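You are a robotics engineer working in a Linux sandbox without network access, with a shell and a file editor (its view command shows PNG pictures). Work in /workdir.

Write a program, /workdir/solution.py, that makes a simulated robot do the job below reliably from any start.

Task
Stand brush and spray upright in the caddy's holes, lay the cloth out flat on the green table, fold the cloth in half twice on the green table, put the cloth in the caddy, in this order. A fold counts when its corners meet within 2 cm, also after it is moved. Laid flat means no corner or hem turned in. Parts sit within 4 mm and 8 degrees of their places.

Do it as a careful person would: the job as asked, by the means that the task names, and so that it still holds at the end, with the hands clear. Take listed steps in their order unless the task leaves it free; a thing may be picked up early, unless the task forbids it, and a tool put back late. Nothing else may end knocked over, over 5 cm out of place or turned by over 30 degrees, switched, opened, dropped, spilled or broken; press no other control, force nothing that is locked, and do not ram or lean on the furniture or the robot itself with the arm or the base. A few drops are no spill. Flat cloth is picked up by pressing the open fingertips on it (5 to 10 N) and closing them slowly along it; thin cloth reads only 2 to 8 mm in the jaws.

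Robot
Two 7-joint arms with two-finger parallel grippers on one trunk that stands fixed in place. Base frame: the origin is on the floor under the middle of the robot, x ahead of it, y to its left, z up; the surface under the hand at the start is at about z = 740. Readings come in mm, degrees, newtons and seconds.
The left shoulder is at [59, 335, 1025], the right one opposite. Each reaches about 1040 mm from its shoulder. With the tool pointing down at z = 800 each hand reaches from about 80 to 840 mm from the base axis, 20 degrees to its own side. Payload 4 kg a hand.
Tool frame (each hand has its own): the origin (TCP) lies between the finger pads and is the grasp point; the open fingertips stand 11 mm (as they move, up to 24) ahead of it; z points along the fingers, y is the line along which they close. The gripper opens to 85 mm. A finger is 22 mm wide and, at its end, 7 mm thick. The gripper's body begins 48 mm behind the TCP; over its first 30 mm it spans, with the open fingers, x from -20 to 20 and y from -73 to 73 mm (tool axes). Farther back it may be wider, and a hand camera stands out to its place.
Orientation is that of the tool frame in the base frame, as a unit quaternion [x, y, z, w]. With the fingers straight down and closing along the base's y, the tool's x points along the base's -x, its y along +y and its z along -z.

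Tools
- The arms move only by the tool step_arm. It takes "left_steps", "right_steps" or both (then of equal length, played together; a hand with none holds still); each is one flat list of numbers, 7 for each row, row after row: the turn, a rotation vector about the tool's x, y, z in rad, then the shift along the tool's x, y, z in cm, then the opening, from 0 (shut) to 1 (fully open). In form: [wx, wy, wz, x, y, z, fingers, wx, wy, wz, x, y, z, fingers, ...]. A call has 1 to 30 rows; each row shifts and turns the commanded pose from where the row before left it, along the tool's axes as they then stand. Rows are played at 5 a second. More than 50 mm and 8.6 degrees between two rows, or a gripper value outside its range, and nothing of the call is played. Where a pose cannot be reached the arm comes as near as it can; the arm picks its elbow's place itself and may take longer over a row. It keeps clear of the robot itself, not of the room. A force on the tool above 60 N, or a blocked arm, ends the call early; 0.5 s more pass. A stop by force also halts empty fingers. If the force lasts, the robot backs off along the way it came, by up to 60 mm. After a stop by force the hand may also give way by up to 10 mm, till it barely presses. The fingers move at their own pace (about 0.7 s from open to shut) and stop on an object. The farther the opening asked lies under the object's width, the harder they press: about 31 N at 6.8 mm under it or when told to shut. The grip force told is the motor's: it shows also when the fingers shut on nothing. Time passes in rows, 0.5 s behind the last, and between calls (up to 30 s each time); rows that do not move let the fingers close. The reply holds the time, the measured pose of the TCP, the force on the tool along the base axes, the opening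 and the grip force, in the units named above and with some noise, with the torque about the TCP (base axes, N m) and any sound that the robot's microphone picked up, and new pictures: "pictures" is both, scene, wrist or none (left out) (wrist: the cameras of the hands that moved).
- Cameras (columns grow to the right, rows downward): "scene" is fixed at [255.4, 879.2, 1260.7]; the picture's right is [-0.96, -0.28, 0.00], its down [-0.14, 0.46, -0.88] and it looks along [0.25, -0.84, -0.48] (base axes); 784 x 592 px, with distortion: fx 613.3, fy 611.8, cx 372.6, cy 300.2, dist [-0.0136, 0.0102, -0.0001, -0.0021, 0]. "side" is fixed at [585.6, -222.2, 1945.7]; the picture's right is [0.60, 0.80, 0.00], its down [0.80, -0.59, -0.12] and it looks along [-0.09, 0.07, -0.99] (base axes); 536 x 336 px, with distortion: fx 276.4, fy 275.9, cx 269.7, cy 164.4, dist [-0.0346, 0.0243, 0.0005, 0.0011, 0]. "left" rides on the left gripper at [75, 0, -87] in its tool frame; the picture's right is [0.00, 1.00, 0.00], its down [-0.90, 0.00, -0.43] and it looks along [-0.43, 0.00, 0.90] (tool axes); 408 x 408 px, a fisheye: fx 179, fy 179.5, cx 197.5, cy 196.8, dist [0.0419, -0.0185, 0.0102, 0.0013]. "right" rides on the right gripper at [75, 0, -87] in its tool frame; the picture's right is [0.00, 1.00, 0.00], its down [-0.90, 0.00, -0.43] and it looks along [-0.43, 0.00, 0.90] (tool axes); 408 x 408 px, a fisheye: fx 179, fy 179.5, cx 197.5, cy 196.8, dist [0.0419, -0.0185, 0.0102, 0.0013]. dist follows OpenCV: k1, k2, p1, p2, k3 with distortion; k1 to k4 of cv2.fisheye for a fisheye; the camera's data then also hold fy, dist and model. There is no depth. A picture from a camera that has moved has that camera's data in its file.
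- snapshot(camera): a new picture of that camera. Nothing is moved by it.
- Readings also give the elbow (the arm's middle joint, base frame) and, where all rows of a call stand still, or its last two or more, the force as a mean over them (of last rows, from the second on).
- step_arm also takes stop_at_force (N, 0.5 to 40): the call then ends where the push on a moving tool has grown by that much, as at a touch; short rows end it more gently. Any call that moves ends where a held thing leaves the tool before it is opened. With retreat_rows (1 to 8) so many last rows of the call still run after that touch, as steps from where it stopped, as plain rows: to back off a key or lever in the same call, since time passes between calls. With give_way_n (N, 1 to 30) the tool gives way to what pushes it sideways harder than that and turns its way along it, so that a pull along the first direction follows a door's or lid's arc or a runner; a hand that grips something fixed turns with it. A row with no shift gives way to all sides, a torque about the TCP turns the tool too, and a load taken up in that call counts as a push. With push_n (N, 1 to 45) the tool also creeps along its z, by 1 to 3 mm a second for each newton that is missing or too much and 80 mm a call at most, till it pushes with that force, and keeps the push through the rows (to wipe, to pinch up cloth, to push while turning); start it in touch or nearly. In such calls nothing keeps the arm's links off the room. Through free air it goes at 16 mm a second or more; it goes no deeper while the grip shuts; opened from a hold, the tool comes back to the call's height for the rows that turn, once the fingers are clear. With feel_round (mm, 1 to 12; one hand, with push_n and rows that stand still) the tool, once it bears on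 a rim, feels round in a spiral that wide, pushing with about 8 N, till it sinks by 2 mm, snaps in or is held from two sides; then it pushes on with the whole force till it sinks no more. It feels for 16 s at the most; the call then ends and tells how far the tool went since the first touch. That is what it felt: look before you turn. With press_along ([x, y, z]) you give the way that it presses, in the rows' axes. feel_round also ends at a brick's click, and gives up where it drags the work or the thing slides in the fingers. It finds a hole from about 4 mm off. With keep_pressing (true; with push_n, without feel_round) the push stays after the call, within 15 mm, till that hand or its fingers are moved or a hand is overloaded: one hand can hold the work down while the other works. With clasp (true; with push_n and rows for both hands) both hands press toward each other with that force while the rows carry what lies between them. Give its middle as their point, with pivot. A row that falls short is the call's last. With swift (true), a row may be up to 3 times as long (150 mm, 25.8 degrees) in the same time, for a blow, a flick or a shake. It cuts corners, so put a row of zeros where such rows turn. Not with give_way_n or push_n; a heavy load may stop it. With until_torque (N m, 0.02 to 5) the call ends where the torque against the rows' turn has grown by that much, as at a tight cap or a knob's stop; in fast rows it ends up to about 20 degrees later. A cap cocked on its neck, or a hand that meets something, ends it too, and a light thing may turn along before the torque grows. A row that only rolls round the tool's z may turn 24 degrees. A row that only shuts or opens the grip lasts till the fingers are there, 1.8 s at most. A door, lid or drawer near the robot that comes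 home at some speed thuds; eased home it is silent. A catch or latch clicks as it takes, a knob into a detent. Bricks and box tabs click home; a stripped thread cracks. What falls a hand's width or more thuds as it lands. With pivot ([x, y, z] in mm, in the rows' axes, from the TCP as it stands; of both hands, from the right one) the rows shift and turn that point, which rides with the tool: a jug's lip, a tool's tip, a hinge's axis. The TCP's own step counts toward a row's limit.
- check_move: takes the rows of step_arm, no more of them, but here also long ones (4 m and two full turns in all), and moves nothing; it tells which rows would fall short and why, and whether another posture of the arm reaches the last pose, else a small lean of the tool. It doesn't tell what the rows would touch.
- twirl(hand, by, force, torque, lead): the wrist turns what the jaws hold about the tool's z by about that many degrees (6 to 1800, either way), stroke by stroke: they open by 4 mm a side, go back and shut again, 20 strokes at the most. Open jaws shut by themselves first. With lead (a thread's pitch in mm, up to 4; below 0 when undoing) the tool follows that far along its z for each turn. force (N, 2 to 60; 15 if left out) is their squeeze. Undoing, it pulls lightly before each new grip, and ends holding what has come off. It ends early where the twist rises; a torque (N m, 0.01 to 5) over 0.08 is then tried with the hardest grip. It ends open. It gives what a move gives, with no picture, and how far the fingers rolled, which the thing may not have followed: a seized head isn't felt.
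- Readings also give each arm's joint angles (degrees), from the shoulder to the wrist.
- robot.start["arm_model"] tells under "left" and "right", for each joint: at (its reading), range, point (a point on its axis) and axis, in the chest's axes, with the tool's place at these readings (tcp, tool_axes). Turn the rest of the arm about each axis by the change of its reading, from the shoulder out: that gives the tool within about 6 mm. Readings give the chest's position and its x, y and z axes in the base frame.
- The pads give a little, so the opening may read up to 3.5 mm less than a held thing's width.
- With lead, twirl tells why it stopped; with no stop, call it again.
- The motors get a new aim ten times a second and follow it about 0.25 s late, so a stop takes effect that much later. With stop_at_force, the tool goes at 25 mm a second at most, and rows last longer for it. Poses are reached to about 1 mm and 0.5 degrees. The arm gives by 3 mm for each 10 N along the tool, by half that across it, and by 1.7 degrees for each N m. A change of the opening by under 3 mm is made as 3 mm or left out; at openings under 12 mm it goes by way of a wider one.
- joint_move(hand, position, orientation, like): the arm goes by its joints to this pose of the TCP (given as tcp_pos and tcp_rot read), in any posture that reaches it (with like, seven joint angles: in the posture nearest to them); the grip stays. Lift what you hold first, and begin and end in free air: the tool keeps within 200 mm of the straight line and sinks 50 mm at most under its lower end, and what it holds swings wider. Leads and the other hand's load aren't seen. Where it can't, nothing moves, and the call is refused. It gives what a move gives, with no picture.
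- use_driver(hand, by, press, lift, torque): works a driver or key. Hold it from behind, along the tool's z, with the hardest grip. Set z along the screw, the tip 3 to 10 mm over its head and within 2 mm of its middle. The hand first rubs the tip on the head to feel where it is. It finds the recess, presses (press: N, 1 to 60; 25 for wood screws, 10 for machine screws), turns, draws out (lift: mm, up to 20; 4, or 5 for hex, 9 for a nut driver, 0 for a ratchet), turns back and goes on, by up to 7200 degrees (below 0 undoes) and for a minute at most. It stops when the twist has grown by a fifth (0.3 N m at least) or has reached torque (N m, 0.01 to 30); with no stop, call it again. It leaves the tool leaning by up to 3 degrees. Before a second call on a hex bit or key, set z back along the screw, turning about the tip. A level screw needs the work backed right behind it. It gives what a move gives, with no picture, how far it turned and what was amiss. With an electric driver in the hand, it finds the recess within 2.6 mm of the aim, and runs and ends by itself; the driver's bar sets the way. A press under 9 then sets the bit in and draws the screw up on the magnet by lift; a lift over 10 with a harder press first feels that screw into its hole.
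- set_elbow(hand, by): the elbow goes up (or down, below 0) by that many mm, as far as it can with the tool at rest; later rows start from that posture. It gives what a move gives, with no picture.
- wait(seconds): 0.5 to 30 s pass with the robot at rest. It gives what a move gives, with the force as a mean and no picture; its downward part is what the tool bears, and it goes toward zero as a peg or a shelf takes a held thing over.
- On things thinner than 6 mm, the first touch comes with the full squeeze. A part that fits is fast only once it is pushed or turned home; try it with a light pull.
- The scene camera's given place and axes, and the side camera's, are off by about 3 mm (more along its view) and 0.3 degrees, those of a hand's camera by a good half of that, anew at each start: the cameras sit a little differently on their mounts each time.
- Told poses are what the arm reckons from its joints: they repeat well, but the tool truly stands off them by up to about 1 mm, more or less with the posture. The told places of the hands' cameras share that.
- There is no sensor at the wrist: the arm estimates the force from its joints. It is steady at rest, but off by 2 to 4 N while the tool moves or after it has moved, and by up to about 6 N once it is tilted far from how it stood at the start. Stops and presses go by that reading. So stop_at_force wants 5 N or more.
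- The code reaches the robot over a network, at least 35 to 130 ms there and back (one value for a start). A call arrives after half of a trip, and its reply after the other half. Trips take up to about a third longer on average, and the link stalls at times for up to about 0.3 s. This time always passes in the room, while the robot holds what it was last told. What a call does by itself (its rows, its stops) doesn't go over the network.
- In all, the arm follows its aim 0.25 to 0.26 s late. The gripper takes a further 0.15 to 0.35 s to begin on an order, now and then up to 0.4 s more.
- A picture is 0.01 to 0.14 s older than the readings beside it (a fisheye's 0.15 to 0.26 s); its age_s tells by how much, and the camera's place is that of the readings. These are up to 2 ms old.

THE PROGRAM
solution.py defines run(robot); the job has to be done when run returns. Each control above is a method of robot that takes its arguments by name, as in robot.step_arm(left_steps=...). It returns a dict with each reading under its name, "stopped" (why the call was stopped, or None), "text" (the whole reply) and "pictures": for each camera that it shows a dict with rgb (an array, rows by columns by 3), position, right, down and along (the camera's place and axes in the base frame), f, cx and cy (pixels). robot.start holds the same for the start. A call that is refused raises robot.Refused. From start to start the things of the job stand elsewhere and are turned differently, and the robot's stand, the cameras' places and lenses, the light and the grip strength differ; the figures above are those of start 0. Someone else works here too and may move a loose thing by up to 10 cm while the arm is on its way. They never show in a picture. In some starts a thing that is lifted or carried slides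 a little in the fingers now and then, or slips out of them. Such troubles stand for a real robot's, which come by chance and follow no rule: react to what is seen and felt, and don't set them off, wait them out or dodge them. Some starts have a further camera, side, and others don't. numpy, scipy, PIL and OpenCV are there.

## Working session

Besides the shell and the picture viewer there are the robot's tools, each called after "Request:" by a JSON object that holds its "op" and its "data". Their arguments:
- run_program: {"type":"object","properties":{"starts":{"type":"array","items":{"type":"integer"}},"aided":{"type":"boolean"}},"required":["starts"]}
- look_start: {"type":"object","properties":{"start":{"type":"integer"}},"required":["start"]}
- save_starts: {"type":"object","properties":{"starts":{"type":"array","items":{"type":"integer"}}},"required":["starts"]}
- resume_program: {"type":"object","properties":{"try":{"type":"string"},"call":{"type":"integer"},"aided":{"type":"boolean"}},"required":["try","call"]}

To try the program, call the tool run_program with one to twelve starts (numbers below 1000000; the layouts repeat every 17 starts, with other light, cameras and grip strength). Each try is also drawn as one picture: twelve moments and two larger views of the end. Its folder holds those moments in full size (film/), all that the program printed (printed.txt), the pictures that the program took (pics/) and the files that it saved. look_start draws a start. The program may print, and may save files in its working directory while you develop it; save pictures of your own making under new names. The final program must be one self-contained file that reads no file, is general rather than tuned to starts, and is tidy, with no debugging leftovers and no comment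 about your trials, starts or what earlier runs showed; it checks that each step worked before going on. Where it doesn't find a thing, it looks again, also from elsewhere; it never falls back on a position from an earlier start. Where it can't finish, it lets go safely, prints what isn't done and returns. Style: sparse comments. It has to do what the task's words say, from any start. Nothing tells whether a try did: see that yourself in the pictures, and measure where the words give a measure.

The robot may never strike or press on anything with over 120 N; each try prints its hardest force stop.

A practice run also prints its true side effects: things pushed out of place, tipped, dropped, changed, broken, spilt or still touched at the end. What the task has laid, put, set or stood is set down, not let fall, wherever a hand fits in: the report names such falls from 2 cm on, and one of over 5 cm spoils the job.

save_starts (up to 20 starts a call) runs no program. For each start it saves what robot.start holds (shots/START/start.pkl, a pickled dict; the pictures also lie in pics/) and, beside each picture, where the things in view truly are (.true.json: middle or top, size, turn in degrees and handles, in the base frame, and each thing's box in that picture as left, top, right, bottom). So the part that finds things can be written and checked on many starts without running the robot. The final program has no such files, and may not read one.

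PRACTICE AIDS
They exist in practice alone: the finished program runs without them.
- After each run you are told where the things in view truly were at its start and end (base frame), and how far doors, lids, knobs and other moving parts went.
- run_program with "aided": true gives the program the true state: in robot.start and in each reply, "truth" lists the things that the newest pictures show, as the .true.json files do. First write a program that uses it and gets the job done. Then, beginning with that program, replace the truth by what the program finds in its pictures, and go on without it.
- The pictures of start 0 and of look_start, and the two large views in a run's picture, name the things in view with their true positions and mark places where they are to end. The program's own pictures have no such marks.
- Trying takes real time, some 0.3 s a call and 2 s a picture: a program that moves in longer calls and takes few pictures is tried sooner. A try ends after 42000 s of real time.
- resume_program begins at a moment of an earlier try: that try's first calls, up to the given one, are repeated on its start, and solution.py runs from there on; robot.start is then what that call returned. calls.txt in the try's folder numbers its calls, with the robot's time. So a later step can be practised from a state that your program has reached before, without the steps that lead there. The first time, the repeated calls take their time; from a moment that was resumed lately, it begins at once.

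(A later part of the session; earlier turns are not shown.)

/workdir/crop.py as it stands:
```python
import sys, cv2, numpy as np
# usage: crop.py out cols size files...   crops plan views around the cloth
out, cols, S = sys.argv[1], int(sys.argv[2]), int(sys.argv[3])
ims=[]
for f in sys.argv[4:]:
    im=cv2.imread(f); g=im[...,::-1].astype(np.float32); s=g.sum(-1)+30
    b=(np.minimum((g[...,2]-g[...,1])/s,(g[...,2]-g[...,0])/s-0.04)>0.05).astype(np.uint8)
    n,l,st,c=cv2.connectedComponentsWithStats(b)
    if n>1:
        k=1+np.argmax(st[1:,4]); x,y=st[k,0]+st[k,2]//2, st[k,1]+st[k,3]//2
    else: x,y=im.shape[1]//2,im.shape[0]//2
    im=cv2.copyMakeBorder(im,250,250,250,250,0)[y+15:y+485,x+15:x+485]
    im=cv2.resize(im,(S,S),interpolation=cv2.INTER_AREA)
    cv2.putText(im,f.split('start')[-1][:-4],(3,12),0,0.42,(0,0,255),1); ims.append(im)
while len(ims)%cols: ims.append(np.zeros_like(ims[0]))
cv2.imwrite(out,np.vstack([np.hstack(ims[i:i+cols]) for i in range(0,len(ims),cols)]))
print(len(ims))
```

```bash
cd /workdir/runs; grep -A24 "== 13 halve" 030_start60/log.txt | cut -c1-250;  grep -A12 "== 17 quarter" 030_start63/log.txt | cut -c1-250; grep "== 18" 030_start63/log.txt; python3 ../crop.py /tmp/a.png 4 400 030_start60/{14,15,17}_*.png 030_start63/{17,18}_*.png 030_start59/20_*.png 030_start61/09_*.png 030_start58/12_*.png; ls 030_start60/pics | tail -50 | grep png | tr '\n' ' '
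```

```text
== 13 halve call=110 t=222.4 real=2346 true [[326, 210, 744], [273, -99, 741], [568, -153, 753], [632, 151, 741]] top 753.0 open 0.98
     area 1.065 whole True [[276.6 -97. ] a97 r[309, 309] b2.0 w0.77] [[ 572.6 -157.3] a88 r[309, 305] b2.3 w0.96] [[632. 148.] a94 r[309, 309] b1.6 w0.92] [[327.9 209.5] a87 r[309, 309] b2.5 w0.94]
  #111 t=228.3  | l [477.5, 165.9, 872.6] F[-0.5, -2.0, -0.9] w39.6 g0.1 j[9, 32, -18, 100, 12, 50, 67] | r [426.9, -113.8, 871.9] F[0.0, 0.5, 0.6] w41.1 g0.1 j[20, 29, -15, 105, 10, 48, 40]
  #113 t=229.8  | l [477.8, 166.6, 766.3] F[1.8, 0.1, -0.9] w39.6 g0.0 j[12, 43, -14, 105, 17, 34, 63] | r [427.1, -115.7, 766.0] F[-0.1, 0.2, -0.5] w41.1 g0.0 j[23, 40, -10, 110, 13, 31, 38]
  #114 t=233.2 {'push_n': 7} | l [478.4, 165.8, 765.6] F[-0.9, -0.1, 7.4] w8.7 g2.1 j[12, 43, -14, 106, 17, 34, 64] | r [427.3, -115.5, 765.1] F[1.2, -0.5, 6.2] w8.4 g0.8 j[23, 40, -10, 111, 13, 30, 37]
  #115 t=238.9  | l [477.7, 166.2, 765.7] F[-0.6, -0.3, 1.3] w2.7 g10.5 j[12, 43, -14, 106, 18, 33, 63] | r [426.8, -115.9, 765.3] F[0.7, -0.6, -0.2] w2.4 g22.3 j[23, 40, -10, 111, 13, 30, 37]
   pinched 2.70 2.40
  #116 t=242.0  | l [229.0, 143.5, 939.9] F[1.0, -0.1, -1.0] w2.7 g10.1 j[19, 2, -29, 127, 1, 52, 42] | r [228.5, -143.5, 939.2] F[-0.1, 0.3, -0.4] w2.4 g21.8 j[23, 2, -25, 127, 1, 52, 42]
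  #117 t=246.6  | l [439.7, 142.9, 772.3] F[-0.8, 0.9, -2.4] w2.4 g10.0 j[10, 57, -17, 80, 3, 73, 66] | r [441.0, -144.0, 773.4] F[-0.1, -0.4, -0.7] w2.4 g22.0 j[11, 56, -14, 80, 1, 73, 67]
  #118 t=249.8  | l [467.8, 143.2, 820.6] F[-0.9, -0.1, -2.5] w25.5 g0.0 j[10, 55, -17, 72, 3, 82, 66] | r [468.0, -143.0, 820.2] F[0.9, -0.3, -0.1] w26.4 g0.0 j[11, 55, -14, 72, 1, 82, 67]
  #119 t=254.3  | l [293.2, 0.2, 1073.3] F[-0.6, -0.3, -2.8] w85.2 g0.0 j[62, 13, 10, 87, -2, 80, -52] | r [400.6, -330.3, 1041.1] F[0.2, -0.4, -0.6] w26.4 g0.1 j[-17, 6, -19, 101, 2, 73, 118]
   stage? area 0.495 stray 5.7 skew 2.1 whole True [154.  156.2 317.2 319.9] gaps [  5.   6. 313. 316. 317. 320.] open 0.50
== 14 quarter call=121 t=254.3 real=2648 true [[284, 160, 744], [286, -156, 742], [290, -160, 741], [288, 157, 742]] top 753.0 open 0.5
     area 0.546 whole True [[ 288.4 -160.1] a91 r[153, 309] b4.7 w0.64] [[ 442.4 -159.2] a85 r[309, 153] b2.4 w0.90] [[442.2 157.9] a87 r[157, 309] b1.6 w0.98] [[286.1 159.8] a88 r[309, 161] b2.5 w0.95]
  #122 t=259.7  | l [425.8, 0.2, 869.9] F[0.3, 0.8, -2.5] w65.1 g0.0 j[43, 41, 9, 82, -14, 68, -29] | r [293.4, 0.1, 870.5] F[-0.6, 0.3, -0.6] w65.1 g0.0 j[78, 24, 20, 117, 4, 35, -63]
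  #124 t=261.2  | l [425.0, -1.5, 766.6] F[0.4, 0.0, -0.3] w65.1 g0.0 j[41, 50, 7, 85, -16, 56, -26] | r [294.8, -0.5, 766.4] F[0.6, 0.5, -0.6] w65.1 g0.0 j[75, 38, 17, 122, 1, 16, -63]
  #125 t=266.9 {'push_n': 7} | l [425.6, -2.0, 767.3] F[-0.6, 0.0, 6.8] w10.8 g0.7 j[42, 50, 7, 86, -15, 55, -26] | r [296.4, 1.3, 767.5] F[1.0, 1.3, 5.4] w11.7 g3.3 j[74, 37, 16, 121, 1, 16, -62]
  #126 t=268.7  | l [424.3, -1.9, 767.4] F[0.0, 0.8, 2.5] w4.5 g22.0 j[42, 50, 7, 86, -15, 55, -26] | r [295.4, -0.3, 768.3] F[0.6, 0.8, 1.6] w3.9 g21.7 j[74, 37, 17, 122, 1, 16, -62]
   pinched 4.50 3.90
  #127 t=272.7  | l [247.5, 84.3, 932.4] F[0.8, -0.7, -1.4] w3.9 g21.8 j[63, 3, 21, 129, -16, 41, -121] | r [248.3, -43.7, 933.7] F[0.7, 0.7, -1.1] w3.9 g21.8 j[51, 8, 3, 123, -13, 41, 50]
  #128 t=277.2  | l [384.8, 85.4, 773.8] F[0.0, -0.7, -2.2] w3.9 g22.0 j[30, 63, 22, 79, -39, 90, -85] | r [385.9, -44.5, 775.0] F[1.4, 0.7, -0.6] w3.9 g21.8 j[24, 62, 3, 74, -29, 84, 82]
  #129 t=279.4  | l [424.2, 96.5, 811.9] F[-0.5, 0.1, -1.5] w26.1 g0.0 j[28, 62, 23, 70, -37, 98, -88] | r [424.8, -54.4, 812.5] F[0.3, -1.0, -0.9] w26.1 g0.1 j[22, 62, 4, 66, -27, 93, 80]
  #130 t=283.4  | l [243.4, 20.8, 1073.4] F[-0.9, 0.1, -2.0] w85.2 g0.0 j[66, 7, 8, 94, -1, 79, -58] | r [400.0, -331.4, 1039.0] F[0.3, 0.1, -0.4] w26.1 g0.1 j[8, 6, 9, 102, -1, 73, 122]
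   stage? area 0.254 stray 2.2 skew 1.6 whole True [156.7 157.8 158.3 160.6] gaps [ 6.  8. 14. 14. 16. 21.] open 0.26
== 15 stow call=132 t=283.4 real=2952 true [[238, -61, 747], [251, -58, 742], [233, -48, 747], [236, -55, 747]] top 763.0 open 0.26
== 17 quarter call=156 t=311.6 real=2766 true [[283, 159, 743], [283, -155, 741], [279, -162, 741], [285, 153, 747]] top 752.0 open 0.51
     area 0.545 whole True [[ 279.8 -158.5] a90 r[153, 309] b3.4 w0.86] [[ 436.2 -157. ] a89 r[309, 157] b3.0 w0.92] [[435.4 157.6] a90 r[149, 309] b1.8 w0.99] [[285.9 160.4] a96 r[309, 153] b2.1 w0.82]
  #157 t=317.3  | l [421.5, -0.1, 871.9] F[-1.0, 2.1, 0.2] w54.3 g0.1 j[51, 42, 24, 83, -23, 70, -21] | r [289.1, 0.5, 872.1] F[2.1, 0.0, 0.0] w55.2 g0.0 j[64, 23, 0, 116, 18, 37, -77]
  #159 t=319.0  | l [422.1, 0.3, 769.1] F[-0.8, 1.1, -0.6] w54.3 g0.1 j[50, 51, 21, 87, -28, 58, -17] | r [290.3, 0.2, 769.2] F[1.4, -1.6, 1.8] w55.2 g0.1 j[68, 36, 6, 121, 23, 18, -84]
  #160 t=323.4 {'push_n': 7} | l [421.9, -0.4, 766.8] F[-0.8, 1.3, 6.6] w9.7 g0.9 j[50, 51, 21, 87, -28, 57, -17] | r [291.2, 2.2, 768.3] F[1.8, -0.2, 6.3] w11.7 g3.4 j[68, 37, 6, 121, 23, 18, -84]
  #161 t=325.3  | l [420.2, 0.7, 767.2] F[-0.5, 0.0, 1.3] w3.5 g26.2 j[50, 51, 21, 88, -28, 57, -17] | r [290.7, 0.9, 768.8] F[1.0, -1.9, 3.0] w8.8 g26.0 j[68, 37, 6, 121, 23, 18, -84]
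   pinched 3.50 8.80
  #162 t=330.1  | l [245.8, 84.7, 933.3] F[0.6, -1.2, -0.9] w3.5 g25.7 j[92, 3, 51, 129, -18, 42, -118] | r [243.0, -44.3, 932.9] F[1.1, 0.6, 0.2] w2.9 g10.8 j[33, 8, -20, 124, -7, 40, 43]
  #163 t=334.7  | l [380.7, 86.2, 773.9] F[-2.3, 1.0, 0.3] w3.5 g25.8 j[37, 65, 35, 80, -47, 95, -78] | r [381.3, -44.1, 774.7] F[2.2, 1.7, -2.3] w2.9 g11.0 j[15, 64, -16, 75, -15, 80, 71]
  #164 t=337.1  | l [419.3, 96.6, 812.3] F[-3.7, 0.7, -0.4] w25.5 g0.0 j[34, 64, 36, 72, -45, 102, -81] | r [420.5, -54.4, 813.3] F[0.4, 0.3, -0.9] w25.5 g0.0 j[14, 63, -16, 66, -14, 89, 70]
  #165 t=341.2  | l [237.9, 20.1, 1072.2] F[1.6, 0.4, -1.1] w85.1 g0.0 j[84, 6, 28, 95, -3, 79, -56] | r [399.5, -329.9, 1038.5] F[1.1, 0.3, -0.6] w25.5 g0.1 j[-12, 6, -14, 102, 1, 72, 119]
   stage? area 0.276 stray 35.7 skew 17.9 whole True [151.5 154.3 156.3 170. ] gaps [ 5.  5. 57. 59. 62. 63.] open 0.29
== 18 end0 call=167 t=341.2 real=3006 true [[196, 2, 741], [201, 0, 741], [232, -48, 741], [231, -50, 746]] top 768.0 open 0.29
== 18 end0 call=167 t=341.2 real=3006 true [[196, 2, 741], [201, 0, 741], [232, -48, 741], [231, -50, 746]] top 768.0 open 0.29
8
135_left.png 136_right.png 138_left.png 148_left.png 149_right.png 151_left.png 161_left.png 162_right.png 164_right.png 172_scene.png 176_right.png 177_right.png 178_right.png 180_right.png 181_left.png 182_scene.png 184_right.png 185_left.png 186_scene.png 188_right.png 189_left.png 190_scene.png 192_right.png 193_left.png 194_scene.png 
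```

View /tmp/a.png

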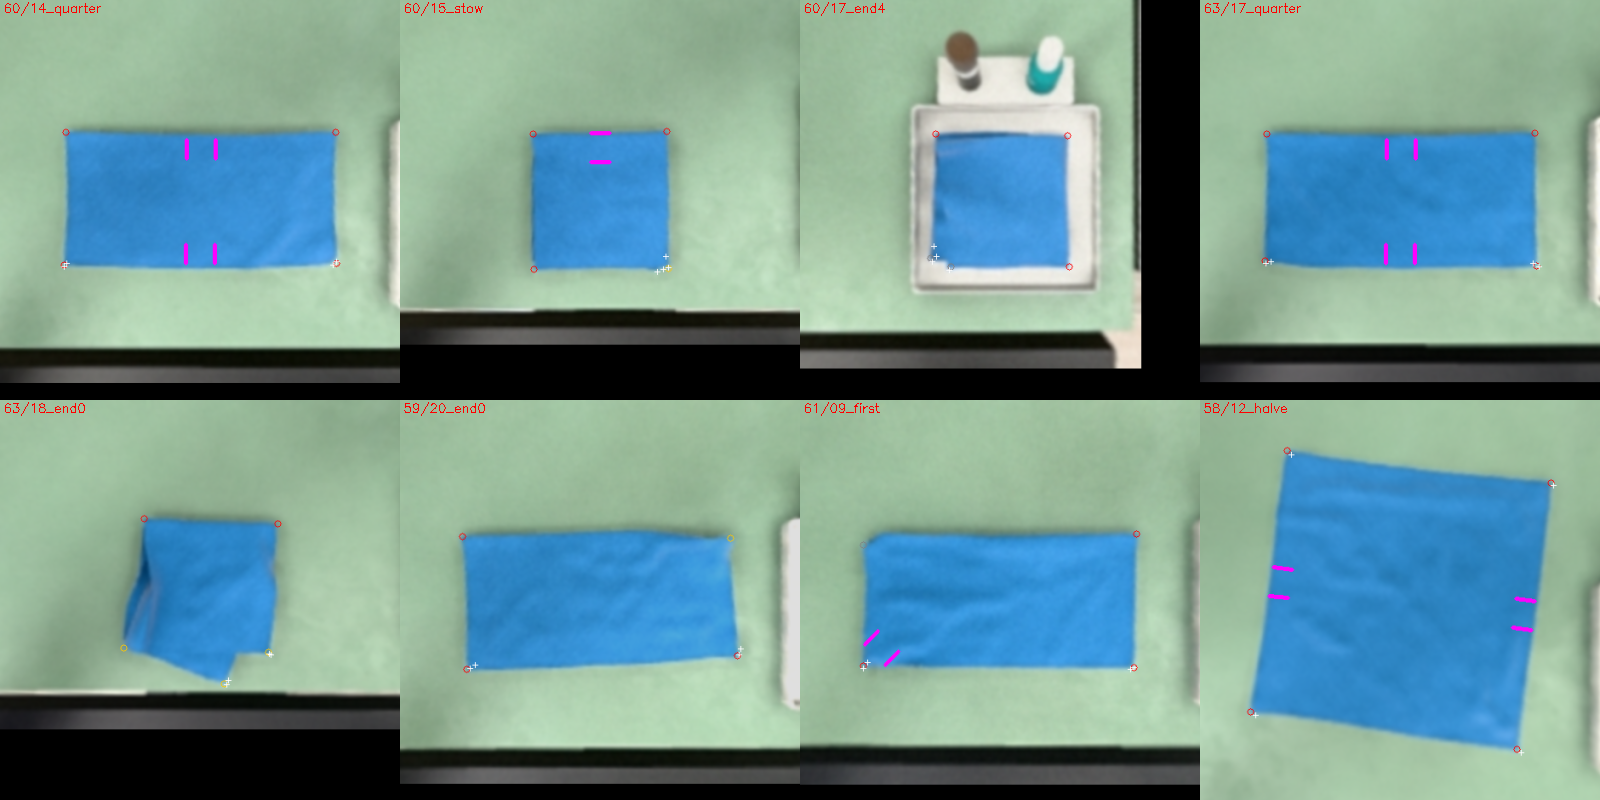

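```bash
cd /workdir/runs; for d in 019 020 021 022 023 024 025 026 027; do echo "#### $d"; grep -h '^--\|pinched\|^== .* \(quarter\|stow\|hung\|end\)' ${d}_start24/log.txt | sed 's/rel\[[^]]*\]//g; s/real=[0-9]*//; s/, /,/g' | cut -c1-170; done
```

```text
#### 019
-- A high t 222.20 open 0.87 top 778.00 [[614,149,741],[602,-167,741],[338,-159,758],[341,156,753]] l: w2.5  r: w3.7 
-- A low t 223.90 open 0.79 top 760.00 [[613,148,741],[604,-167,741],[363,-160,741],[359,155,742]] l: w2.8  r: w3.7 
-- A free t 227.80 open 0.97 top 755.00 [[590,168,741],[606,-149,741],[300,-164,746],[292,152,742]] l: w44.0  r: w44.3 
-- PLAN A t 231.80 open 0.97 top 755.00 [[590,168,741],[606,-149,741],[300,-164,746],[292,152,742]]
-- B low t 248.40 open 0.88 top 756.00 [[677,153,746],[687,-145,741],[418,-160,747],[417,158,742]] l: w2.5  r: w2.5 
-- B free t 251.20 open 0.95 top 756.00 [[690,161,744],[724,-148,741],[428,-177,748],[410,140,742]] l: w34.4  r: w34.4 
-- PLAN B t 255.10 open 0.95 top 756.00 [[690,161,744],[724,-148,741],[428,-177,748],[410,140,742]]
-- C low t 269.80 open 0.96 top 759.00 [[636,162,741],[604,-146,741],[329,-145,756],[335,142,743]] l: w2.5  r: w1.9 
-- C free t 273.40 open 0.97 top 757.00 [[636,162,741],[604,-146,741],[327,-149,749],[335,154,741]] l: w34.4  r: w34.1 
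-- PLAN C t 276.60 open 0.97 top 757.00 [[636,162,741],[604,-146,741],[327,-149,749],[335,154,741]]
#### 020
-- comb t 216.80 open 0.09 top 851.00 [[222,161,697],[226,-156,693],[220,-158,698],[217,157,696]] l: w2.5  r: w2.5 
-- on t 218.30 open 0.25 top 847.00 [[227,159,706],[229,-159,706],[221,-160,713],[221,155,709]] l: w2.5  r: w2.5 
-- free t 223.90 open 0.50 top 751.00 [[370,160,741],[366,-158,741],[370,-159,746],[369,156,743]] l: w34.4  r: w34.4 
-- PLAN fold1 t 227.90 open 0.50 top 751.00 [[370,160,741],[366,-158,741],[370,-159,746],[369,156,743]]
-- closed t 241.00 open 0.43 top 769.00 [[369,134,741],[364,-130,741],[368,-130,747],[369,129,744]] l: w10.5  r: w10.8 
-- hung t 246.50 open 0.06 top 914.00 [[367,154,754],[369,140,753],[370,134,759],[361,158,770]] l: w3.7  r: w4.7 
-- free2 t 252.20 open 0.26 top 765.00 [[365,23,741],[375,20,741],[366,-3,742],[365,14,745]] l: w34.4  r: w33.5 
-- PLAN fold2 t 255.40 open 0.26 top 765.00 [[365,23,741],[375,20,741],[366,-3,742],[365,14,745]]
#### 021
-- PLAN fold1 t 225.20 open 0.51 top 751.00 [[335,158,741],[335,-160,741],[340,-160,747],[337,155,744]]
-- comb2 t 241.90 open 0.07 top 852.00 [[199,-79,692],[213,-79,691],[224,-75,698],[196,-77,706]] l: w3.7  r: w4.7 
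-- low2 t 245.30 open 0.24 top 778.00 [[286,-84,745],[286,-81,743],[294,-82,742],[299,-84,747]] l: w3.7  r: w4.3 
-- free2 t 248.00 open 0.26 top 761.00 [[285,-84,745],[286,-81,743],[294,-82,742],[298,-84,747]] l: w26.4  r: w26.4 
-- PLAN fold2 t 252.20 open 0.26 top 761.00 [[285,-84,745],[286,-81,743],[294,-82,742],[298,-84,747]]
-- closed t 262.10 open 0.23 top 768.00 [[310,-81,745],[310,-78,743],[319,-79,742],[322,-82,747]] r: w13.9 
-- hung t 272.70 open 0.10 top 915.00 [[251,-395,761],[268,-398,762],[310,-351,745],[242,-396,777]] r: w4.7 
-- in t 276.40 open 0.22 top 783.00 [[313,-395,746],[313,-394,745],[359,-288,745],[328,-399,748]] r: w4.7 
-- out t 279.30 open 0.23 top 780.00 [[311,-395,747],[312,-394,745],[359,-288,745],[324,-401,748]] r: w35.6 
-- PLAN stowed t 282.90 open 0.23 top 780.00 [[311,-395,747],[312,-394,745],[359,-288,745],[324,-401,748]]
#### 022
   pinched 2.50 2.50
== 02 quarter call=16 t=233.6  true [[336,156,741],[337,-162,741],[342,-163,747],[338,153,743]] top 750.0 open 0.51
   pinched 3.70 4.30
== 03 stow call=27 t=260.6  true [[288,-62,746],[290,-60,744],[298,-59,742],[303,-67,747]] top 761.0 open 0.26
   pinched 4.00
== 05 end4 call=39 t=284.7  true [[333,-257,749],[335,-256,747],[339,-244,747],[325,-275,751]] top 777.0 open 0.26
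#### 023
   pinched 4.00
-- pinched t 271.80 open 0.23 top 772.00 [[312,-64,746],[313,-62,744],[321,-62,742],[328,-67,747]] r: w4.0 
-- wall t 276.60 open 0.18 top 838.00 [[362,-78,746],[364,-79,744],[361,-84,742],[352,-90,746]] r: w3.7 
-- in4 t 278.20 open 0.19 top 838.00 [[341,-154,745],[343,-154,743],[347,-148,743],[333,-169,745]] r: w3.7 
-- in5 t 279.60 open 0.20 top 818.00 [[330,-211,777],[333,-207,773],[336,-195,769],[324,-226,770]] r: w3.7 
-- in6 t 280.90 open 0.23 top 803.00 [[330,-232,756],[333,-231,755],[337,-226,763],[324,-248,753]] r: w3.7 
-- in7 t 282.20 open 0.24 top 788.00 [[329,-259,749],[332,-258,747],[335,-247,747],[322,-276,751]] r: w3.7 
-- opened t 283.90 open 0.25 top 781.00 [[329,-259,749],[332,-257,747],[336,-246,747],[322,-276,751]] r: w25.7 
-- drawn t 285.90 open 0.26 top 777.00 [[329,-258,749],[332,-257,747],[336,-246,747],[322,-276,751]] r: w25.7 
-- PLAN end t 288.40 open 0.26 top 777.00 [[329,-258,749],[332,-257,747],[336,-246,747],[322,-276,751]]
#### 024
   pinched 4.00
-- pinched t 271.60 open 0.22 top 773.00 [[311,-63,746],[312,-60,744],[320,-60,742],[327,-65,747]] r: w4.0 
-- hung t 276.40 open 0.08 top 935.00 [[344,-205,778],[351,-218,776],[359,-219,751],[333,-199,797]] r: w4.0 
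-- in0 t 277.30 open 0.08 top 917.00 [[341,-205,760],[343,-212,759],[356,-221,741],[331,-198,779]] r: w4.0 
-- in1 t 278.40 open 0.10 top 907.00 [[338,-212,756],[337,-215,757],[346,-222,741],[328,-224,771]] r: w4.0 
-- in2 t 279.70 open 0.14 top 890.00 [[330,-210,762],[330,-214,761],[335,-199,741],[324,-228,768]] r: w4.0 
-- in3 t 281.00 open 0.17 top 853.00 [[323,-251,749],[325,-253,747],[328,-228,745],[320,-268,749]] r: w3.7 
-- in4 t 282.30 open 0.22 top 810.00 [[326,-249,749],[326,-252,747],[332,-228,745],[320,-266,752]] r: w3.7 
-- in5 t 283.40 open 0.24 top 783.00 [[329,-257,749],[328,-259,747],[336,-235,745],[323,-275,752]] r: w3.7 
-- drawn t 285.70 open 0.25 top 784.00 [[329,-257,749],[328,-259,747],[336,-235,745],[323,-274,752]] r: w25.7 
-- PLAN end t 289.00 open 0.25 top 784.00 [[329,-257,749],[328,-259,747],[336,-235,745],[323,-274,752]]
#### 025
-- set t 265.30 open 0.26 top 761.00 [[288,-62,746],[290,-60,744],[298,-59,742],[303,-67,747]] r: w48.4 
-- closed t 267.80 open 0.24 top 761.00 [[293,-67,745],[294,-65,743],[302,-64,741],[307,-71,747]] r: w13.6 
-- pinched t 269.60 open 0.24 top 782.00 [[278,-49,745],[279,-47,744],[287,-47,741],[292,-55,747]] r: w3.1 
-- hung t 274.40 open 0.09 top 934.00 [[370,-173,751],[386,-178,751],[371,-220,757],[351,-181,770]] r: w2.8 
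-- in t 277.60 open 0.26 top 778.00 [[344,-226,754],[355,-229,749],[343,-241,746],[328,-249,745]] r: w2.8 
-- PLAN end t 282.40 open 0.28 top 767.00 [[344,-226,754],[356,-228,749],[343,-240,745],[328,-247,745]]
#### 026
-- set t 265.10 open 0.26 top 761.00 [[288,-62,746],[290,-60,744],[298,-59,742],[303,-67,747]] r: w63.9 
-- closed t 268.40 open 0.23 top 770.00 [[291,-59,746],[292,-57,744],[300,-57,742],[305,-64,747]] r: w12.7 
-- pinched t 270.10 open 0.23 top 772.00 [[284,-59,746],[285,-57,744],[293,-57,742],[301,-60,747]] r: w5.9 
-- hung t 274.90 open 0.08 top 941.00 [[335,-178,784],[352,-194,778],[347,-211,777],[341,-170,796]] r: w5.3 
-- in t 278.20 open 0.23 top 783.00 [[324,-257,748],[337,-252,748],[332,-255,747],[329,-266,751]] r: w5.3 
-- PLAN end t 282.80 open 0.25 top 773.00 [[324,-257,748],[336,-252,748],[332,-255,747],[329,-265,751]]
#### 027
-- set t 266.10 open 0.26 top 761.00 [[288,-62,745],[290,-60,744],[298,-59,741],[303,-67,747]] r: w41.2 
-- closed t 269.00 open 0.25 top 773.00 [[289,-62,745],[290,-60,744],[298,-60,742],[303,-67,747]] r: w14.3 
-- pinched t 270.50 open 0.24 top 780.00 [[285,-61,746],[286,-59,744],[294,-59,742],[300,-65,747]] r: w2.5 
-- hung t 275.30 open 0.08 top 929.00 [[355,-181,753],[363,-194,750],[357,-221,761],[350,-183,771]] r: w2.5 
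-- in t 278.80 open 0.25 top 779.00 [[342,-226,749],[351,-226,750],[337,-240,746],[326,-247,749]] r: w2.5 
-- PLAN end t 283.60 open 0.27 top 766.00 [[342,-226,749],[351,-226,750],[337,-239,745],[326,-246,748]]
```

```bash
cd /workdir/dev; cat x3.py x4.py x7.py | grep -v '^$' | cut -c1-190
```

```text
def lay(j, g, way, yaws, low):
    span = norm(j.tip("left") - j.tip("right"))
    pose = lambda xy, z: j.abreast(xy, 90, span, z, yaws)
    start, end = (vec(x, 0) for x in ((290, 690) if way > 0 else (735, 345)))
    c = (j.tip("left") + j.tip("right"))[:2] / 2
    j.move(pose(c + (start - c) * 0.05, 80), pose(c + (start - c) * 0.4, 230), pose(start, 310), {"rows": 2})
    hang = 285
    j.move(*[pose(start + (end - start) * t, z) for t, z in ((0.2, hang - 14), (0.53, 0.56 * hang), (0.86, 0.13 * hang + low), (1, low))], speed=200)
    return pose, end
def run(robot):
    robot = Spy(robot)
    j = X(robot)
    j.setup((585, -40))
    j.look("left")
    nr, fr, fl, nl = j.by_place()[:, :2]
    g = j.hem({"left": nl, "right": nr}, vec(1, 0), 29, 40)
    j.pinch2(g, last=10)
    j.shut(HANDS)
    pose, end = lay(j, g, -1, INWARD, 26)
    j.close_up("A high", scene=vec(380, 0, 750))
    j.move(pose(end + (28, 0), 4), REST, speed=80)
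    j.close_up("A low", scene=vec(380, 0, 750))
    j.move(*[{h: to(j.p[h] + vec(-dx, 0, 0), w=w) for h in HANDS} for dx, w in ((0, 0), (0, 0), (0, 0), (6, 14), (12, 24), (18, 34), (24, 44), (32, 44), (40, 44), (48, 44))], push_n=5)
    j.move({h: to(j.p[h] + UP * 35) for h in HANDS}, REST)
    j.close_up("A free", scene=vec(380, 0, 750))
    j.plan("A", (490, 0))
    nr, fr, fl, nl = j.by_place()[:, :2]
    g = j.hem({"left": fl, "right": fr}, vec(-1, 0), 11, 40)
    j.pinch2(g, last=10)
    j.shut(HANDS)
    pose, end = lay(j, g, 1, INWARD, 16)
    j.move(pose(end - (14, 0), 3), REST, speed=80)
    j.close_up("B low", scene=vec(650, 0, 750))
    j.release()
    j.close_up("B free", scene=vec(650, 0, 750))
    j.plan("B", (560, 0))
    nr, fr, fl, nl = j.by_place()[:, :2]
    d = unit(nl - nr)
    yaws = {h: 90 + heading(d) for h in HANDS}
    g = j.hem({"left": nl, "right": nr}, vec(1, 0), 13, 40, inset=11, yaws=yaws)
    j.pinch2(g, last=10)
    j.shut(HANDS)
    pose, end = lay(j, g, -1, {h: 180 for h in HANDS}, 5)
    j.close_up("C low", scene=vec(380, 0, 750))
    j.release()
    j.close_up("C free", scene=vec(380, 0, 750))
    j.plan("C", (490, 0))
def run(robot):
    robot = Spy(robot)
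    j = X(robot)
    j.setup((585, -40))
    j.look("left")
    nr, fr, fl, nl = j.by_place()[:, :2]
    g = j.hem({"left": (nl + fl) / 2, "right": (nr + fr) / 2}, vec(1, 0), 0, 40, inset=12)
    j.pinch2(g, last=10)
    j.shut(HANDS)
    span = norm(j.tip("left") - j.tip("right"))
    pose = lambda x, z: j.abreast(vec(x, 0), 90, span, z, INWARD)
    j.move(pose(560, 170), pose(j.near - 30, 170), pose(j.near - 30, 100), REST)
    j.close_up("comb", scene=vec(260, 0, 780))
    j.move(pose(j.near + 50, 95), speed=130)
    j.close_up("on", scene=vec(280, 0, 780))
    j.move(pose(j.near + 220, 25), pose(j.near + 270, 6), speed=130)
    j.release()
    j.close_up("free", scene=vec(450, 0, 750))
    s = j.plan("fold1", (440, 0), 3)
    q = s.quad()[0]
    nr, fr, fl, nl = q[np.argsort([heading(p - s.centre) for p in q])]
    ends = {"left": (fl + fr) / 2, "right": (nl + nr) / 2}
    d = unit(ends["left"] - ends["right"])
    yaws = {"left": 180 + heading(d), "right": 360 + heading(d)}
    g = j.hem(ends, perp(d), 0, 64, inset=14, yaws=yaws, pitch={"left": -8, "right": -8})
    log("grips", g)
    j.pinch2(g, last=12, pile=3)
    j.close_up("closed", scene=vec(450, 0, 780))
    j.shut(HANDS)
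    span, c = norm(j.tip("left") - j.tip("right")), (j.tip("left") + j.tip("right"))[:2] / 2
    pose = lambda y, z: j.abreast(vec(c[0], y), heading(d), span, z, yaws, 8)
    j.move(pose(0, 160), pose(140, 150), REST, speed=130)
    j.close_up("hung", scene=vec(450, 140, 820))
    j.move(pose(80, 118), pose(-60, 30), pose(-110, 9), speed=130)
    j.release()
    j.close_up("free2", scene=vec(450, -50, 750))
    s = j.plan("fold2", (440, -40), 6)
def run(robot):
    robot = Spy(robot)
    j = X(robot)
    j.setup((585, -40))
    V = int(_os.getcwd().split("/")[-1][:3]) - 25
    D, W, roll, share = [(32, 48, 5, 1), (48, 64, 4, 1), (24, 40, 10, 1), (32, 48, 5, 1.3)][V % 4]
    log("variant", D, W, roll, share)
    h, caddy = "right", j.caddy
    s = j.shape("left", 6)
    fold, back = max(s.middle_lines(), key=lambda ends: (ends[0] - ends[1]) @ toward(0))
    d = unit(fold - back)
    xy = s.rim(fold, -d) - d * (D - W / 2)
    a = leaned(pick_yaw(h, xy, heading(d) + 270, 360), -d * roll)
    ahead = TIP - 13 * (W / 85) ** 2.6
    at = lambda z, w=None: {h: to(P(xy, TOP + z) - ahead * pose_rot(a)[:, 2], a, w)}
    j.move({"left": j.park("left"), **at(110, W)}, at(30), {**at(12), "speed": 100})
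    j.move(REST | {h: to()}, push_n=6)
    j.close_up("set", [h])
    ws = list(np.arange(W - 5, 13, -5.0)) + [14]
    p0 = j.p[h].copy()
    j.move(*[{h: to(p0 - P(d, 0) * share * (W - w0) / 2, w=w)} for w, w0 in zip(ws + [14], [W] + ws)], push_n=6)
    j.close_up("closed", [h])
    j.move({h: to(j.p[h] + P(-d * 2, 3.5))}, {h: to(j.p[h] + P(-d * 4, 3.5), w=0)})
    j.close_up("pinched", [h])
    ahead = toward(caddy.yaw - 90)
    at = lambda left, z, roll=0: {h: tip_to(h, P(caddy.at(0, left), TOP + z), caddy.yaw + 180, lean=-ahead * roll)}
    j.move({h: to(j.p[h] + P(-d * 15, 70))}, {h: to(j.p[h] + P(-d * 55, 165))}, at(135, 175), REST, speed=150)
    j.close_up("hung", [h], P(caddy.at(0, 100), TOP + 60))
    j.move(at(130, 152), at(92, 141), at(52, 123, 8), at(7, 88, 18), at(-32, 46, 28), at(-53, 20, 35), speed=130)
    j.close_up("in", [h], P(caddy.at(0, 100), TOP + 60))
    j.let_go([h])
    j.plan("end", caddy.centre, 10, h)
```

```bash
cd /workdir; ls; ls dev; wc -l dev/*.py solution.py; cat mk.sh
```

```text
__pycache__
b2.py
b3.py
brief.py
crop.py
dev
mk.sh
mont.py
mx.sh
pics
runs
shots
show_truth.py
solution.py
start0
sx.sh
base.py
cloth.py
cloth_v1.py
dbg.py
e1.py
e2.py
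e3.py
e4.py
exbase.py
exp_col.py
geom.py
hands.py
hang.py
items.py
job.py
job0.py
mock.py
mock6.py
mock7.py
motion.py
offline.py
old
see.py
shape.py
t1.py
t2.py
t3.py
t4.py
t5.py
t6.py
x1.py
x2.py
x3.py
x4.py
x5.py
x6.py
x7.py
x8.py
xb.py
   101 dev/base.py
   373 dev/cloth.py
   315 dev/cloth_v1.py
    89 dev/dbg.py
    34 dev/e1.py
    25 dev/e2.py
    16 dev/e3.py
    35 dev/e4.py
    82 dev/exbase.py
    21 dev/exp_col.py
    67 dev/geom.py
    84 dev/hands.py
    39 dev/hang.py
   190 dev/items.py
    88 dev/job.py
    22 dev/job0.py
    98 dev/mock.py
    36 dev/mock6.py
    46 dev/mock7.py
   100 dev/motion.py
    25 dev/offline.py
   214 dev/see.py
   155 dev/shape.py
    31 dev/t1.py
    36 dev/t2.py
   110 dev/t3.py
    56 dev/t4.py
    40 dev/t5.py
   101 dev/t6.py
    25 dev/x1.py
    51 dev/x2.py
    53 dev/x3.py
    40 dev/x4.py
    50 dev/x5.py
    11 dev/x6.py
    34 dev/x7.py
    47 dev/x8.py
    95 dev/xb.py
  1500 solution.py
  4535 total
#!/bin/sh
cd /workdir/dev; cat "$@" > ../solution.py; python3 -m py_compile ../solution.py && echo ok; date
```

```bash
cd /workdir/dev; cat base.py motion.py geom.py
```

```text
import math
import numpy as np
import cv2
from scipy import ndimage
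from scipy.spatial.transform import Rotation as Rot

HANDS = ("left", "right")
UP = np.array([0.0, 0.0, 1.0])
R_DOWN = np.diag([-1.0, 1.0, -1.0])
TOP = 740.0
SIDE = 315.0


def vec(*a):
    return np.array(a, float)


def unit(v):
    v = np.asarray(v, float)
    return v / (np.linalg.norm(v) + 1e-12)


def norm(v):
    return float(np.linalg.norm(v))


def rot(axis, deg):
    return Rot.from_rotvec(unit(axis) * math.radians(deg)).as_matrix()


def tints(f):
    """Lightness, and by what shares of it green exceeds red and blue."""
    s = f.sum(-1) + 30
    return s, (f[..., 1] - f[..., 0]) / s, (f[..., 1] - f[..., 2]) / s


def balanced(rgb):
    """The picture with the camera's cast taken out, so that the table always has the same green."""
    f = np.array(rgb, np.float32)
    smooth = cv2.GaussianBlur(f, (0, 0), 1.0)
    s, r, b = tints(smooth)
    table = smooth[(r + b > 0.075) & (r + b < 0.19) & (np.abs(r - b) < 0.15) & (s > 150)]
    if len(table) < 500:
        return f
    gain = vec(132, 160, 133) / np.median(table, 0)
    return np.minimum(f * gain, 255 * gain.min()).astype(np.float32)


class Cam:
    def __init__(self, pic):
        self.rgb = balanced(pic["rgb"])
        self.p = np.array(pic["position"], float)
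        u, _, vt = np.linalg.svd(np.array([pic["right"], pic["down"], pic["along"]], float))
        self.R = u @ vt
        self.f = np.array([pic["f"], pic.get("fy", pic["f"])], float)
        self.c = np.array([pic["cx"], pic["cy"]], float)
        self.fish = pic.get("model") == "fisheye"
        self.k = np.zeros(5)
        k = np.ravel(pic.get("dist", []))
        self.k[:len(k)] = k
        self.h, self.w = self.rgb.shape[:2]

    def _bend(self, t):
        k, s = self.k, t * t
        return t * (1 + s * (k[0] + s * (k[1] + s * (k[2] + s * k[3]))))

    def _warp(self, xy):
        k = self.k
        x, y = xy[..., 0], xy[..., 1]
        s = np.minimum(x * x + y * y, 3.0)
        g = 1 + s * (k[0] + s * (k[1] + s * k[4]))
        return np.stack([x * g + 2 * k[2] * x * y + k[3] * (s + 2 * x * x),
                         y * g + k[2] * (s + 2 * y * y) + 2 * k[3] * x * y], -1)

    def project(self, P):
        q = (np.asarray(P, float) - self.p) @ self.R.T
        if self.fish:
            r = np.hypot(q[..., 0], q[..., 1]) + 1e-9
            xy = q[..., :2] * (self._bend(np.minimum(np.arctan2(r, q[..., 2]), 1.6)) / r)[..., None]
        else:
            xy = self._warp(q[..., :2] / np.maximum(q[..., 2:], 1e-3))
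        return xy * self.f + self.c

    def rays(self, uv):
        xy = (np.asarray(uv, float) - self.c) / self.f
        if self.fish:
            r = np.hypot(xy[..., 0], xy[..., 1]) + 1e-9
            grid = np.linspace(0, 1.7, 600)
            t = np.interp(r, self._bend(grid), grid)
            q = np.concatenate([xy * (np.sin(t) / r)[..., None], np.cos(t)[..., None]], -1)
        else:
            g = xy.copy()
            for _ in range(6):
                g += xy - self._warp(g)
            q = np.concatenate([g, np.ones_like(g[..., :1])], -1)
            q /= np.linalg.norm(q, axis=-1, keepdims=True)
        return q @ self.R

    def on_plane(self, uv, z):
        d = self.rays(uv)
        return self.p + d * ((z - self.p[2]) / np.minimum(d[..., 2], -1e-3))[..., None]


SHOULDER = {"left": vec(59, 335), "right": vec(59, -335)}
OUT = {"left": 1, "right": -1}
INWARD = {"left": 270, "right": 90}
REST = {"rows": 2}


def pose_rot(a):
    lean = Rot.from_rotvec(np.radians([a[2], a[1], 0.0])).as_matrix()
    return rot(UP, a[0]) @ R_DOWN @ lean


def pose_angles(R, near):
    z = R.T @ -UP
    s = math.hypot(z[0], z[1])
    t = math.degrees(math.atan2(s, z[2])) / max(s, 1e-9)
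    pitch, roll = -z[0] * t, z[1] * t
    flat = R @ pose_rot((0, pitch, roll)).T
    yaw = math.degrees(math.atan2(flat[1, 0], flat[0, 0]))
    return vec(near + (yaw - near + 180) % 360 - 180, pitch, roll)


def to(p=None, a=None, w=None):
    return {"p": p, "a": a, "w": w}


class Arms:
    def __init__(self, robot):
        self.robot = robot
        self.p, self.R, self.a, self.w = {}, {}, {h: vec(0, 0, 0) for h in HANDS}, {}
        self.read(robot.start)
        for h in HANDS:
            self.w[h] = min(85.0, self.width(h))
            az = self.azimuth(h, self.p[h])
            j7 = self.last[h + "_joint angles"][6] * (1 if h == "left" else -1)
            self.a[h] = pose_angles(self.R[h], az + 180 - j7)

    @staticmethod
    def azimuth(h, p):
        d = p[:2] - SHOULDER[h]
        return math.degrees(math.atan2(d[1], d[0]))

    def read(self, r):
        self.last = r
        for h in HANDS:
            self.p[h] = vec(*r[h + "_tcp_pos"])
            self.R[h] = Rot.from_quat(r[h + "_tcp_rot"]).as_matrix()
            self.a[h] = pose_angles(self.R[h], self.a[h][0])
        return r

    def width(self, h):
        return self.last[h + "_width"]

    def force(self, h):
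        return vec(*self.last[h + "_force"])

    def look(self, name):
        return Cam(self.robot.snapshot(camera=name)["pictures"][name])

    def move(self, *legs, speed=230.0, **opts):
        """Each leg is a dict of hand -> to(...), with optional 'rows' or 'speed'."""
        hands = [h for h in HANDS if any(h in leg for leg in legs)]
        at = {h: (self.p[h], self.a[h], self.w[h]) for h in hands}
        path = {h: [] for h in hands}
        for leg in legs:
            goal, n = {}, leg.get("rows", 1)
            for h in hands:
                t = leg.get(h, to())
                p = at[h][0] if t["p"] is None else np.array(t["p"], float)
                a = at[h][1] if t["a"] is None else np.pad(np.ravel(t["a"]).astype(float), (0, 3))[:3]
                goal[h] = (p, a, at[h][2] if t["w"] is None else t["w"])
                n = max(n, math.ceil(norm(p - at[h][0]) / min(47.0, leg.get("speed", speed) / 5)),
                        math.ceil((norm(a[1:] - at[h][1][1:]) ** 2 * 1.2 + (a[0] - at[h][1][0]) ** 2) ** 0.5 / 7.6))
            for h in hands:
                for i in range(1, n + 1):
                    path[h].append(tuple(u + (v - u) * i / n for u, v in zip(at[h], goal[h])))
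            at = goal
        total = len(path[hands[0]])
        size = math.ceil(total / math.ceil(total / 30))
        prev = {h: (self.p[h], self.R[h]) for h in hands}
        for k in range(0, total, size):
            steps = {}
            for h in hands:
                p0, R0 = prev[h]
                rows = []
                for p, a, w in path[h][k:k + size]:
                    R = pose_rot(a)
                    turn, shift = Rot.from_matrix(R0.T @ R).as_rotvec(), R0.T @ (p - p0) / 10
                    rows += [*turn, *shift, min(1.0, max(0.0, w / 85))]
                    p0, R0 = p, R
                prev[h] = (p0, R0)
                steps[h + "_steps"] = [round(float(x), 5) for x in rows]
            r = self.robot.step_arm(**steps, **opts)
            for h in hands:
                _, self.a[h], self.w[h] = path[h][min(total, k + size) - 1]
            self.read(r)
            if r["stopped"]:
                break
        return r


TIP = 24.0


def P(xy, z):
    return vec(xy[0], xy[1], z)


def heading(d):
    return math.degrees(math.atan2(d[1], d[0]))


def toward(deg):
    return vec(math.cos(math.radians(deg)), math.sin(math.radians(deg)))


def wrap(deg):
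    return (deg + 180) % 360 - 180


def perp(d):
    return vec(-d[1], d[0])


def other(h):
    return "right" if h == "left" else "left"


def leaned(yaw, lean):
    """Angles of a tool whose fingers point along the horizontal vector lean, by its length in degrees."""
    t = pose_rot((yaw, 0, 0)).T @ P(lean, 0)
    return vec(yaw, t[0], -t[1])


def in_reach(h, tip, a):
    z = pose_rot(a)[:, 2]
    d = tip - (310 + TIP) * z - P(SHOULDER[h], 1025)
    L = norm(d)
    if not 265 < L < 715:
        return False
    rise = math.asin(d[2] / L) - math.acos((L * L + 314 ** 2 - 421 ** 2) / (2 * L * 314))
    return P(unit(d[:2]) * math.cos(rise), math.sin(rise)) @ z > math.cos(math.radians(110))


def tip_to(h, tip, yaw, w=None, lean=(0, 0)):
    """Fingertips to a point; the tool leans outward or inward as far as the reach asks for."""
    out = unit(tip[:2] - SHOULDER[h])
    ways = (leaned(yaw, vec(*lean) + out * deg) for deg in sorted(range(-24, 64, 3), key=abs))
    a = next((a for a in ways if in_reach(h, tip, a)), leaned(yaw, vec(*lean)))
    return to(tip - TIP * pose_rot(a)[:, 2], a, w)


def yaw_margin(h, xy, yaw):
    return 180 - abs(yaw - Arms.azimuth(h, xy) - 180)


def pick_yaw(h, xy, yaw, step=180, then=None, now=None, shun=()):
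    """Of the equivalent yaws, one that keeps the camera off the shunned places and the wrist off its ends,
    also after a later (place, turn)."""
    def worth(y):
        m = yaw_margin(h, xy, y)
        if then is not None:
            m = min(m, yaw_margin(h, then[0], y + then[1]))
        blocked = any(norm(xy[:2] - toward(y) * 75 - p) < 60 for p in shun)
        return min(m, 30) - (0 if now is None else abs(y - now) / 20) + m / 100 - 25 * blocked
    return max((yaw % step + step * k for k in range(-360 // step, 720 // step)), key=worth)
```

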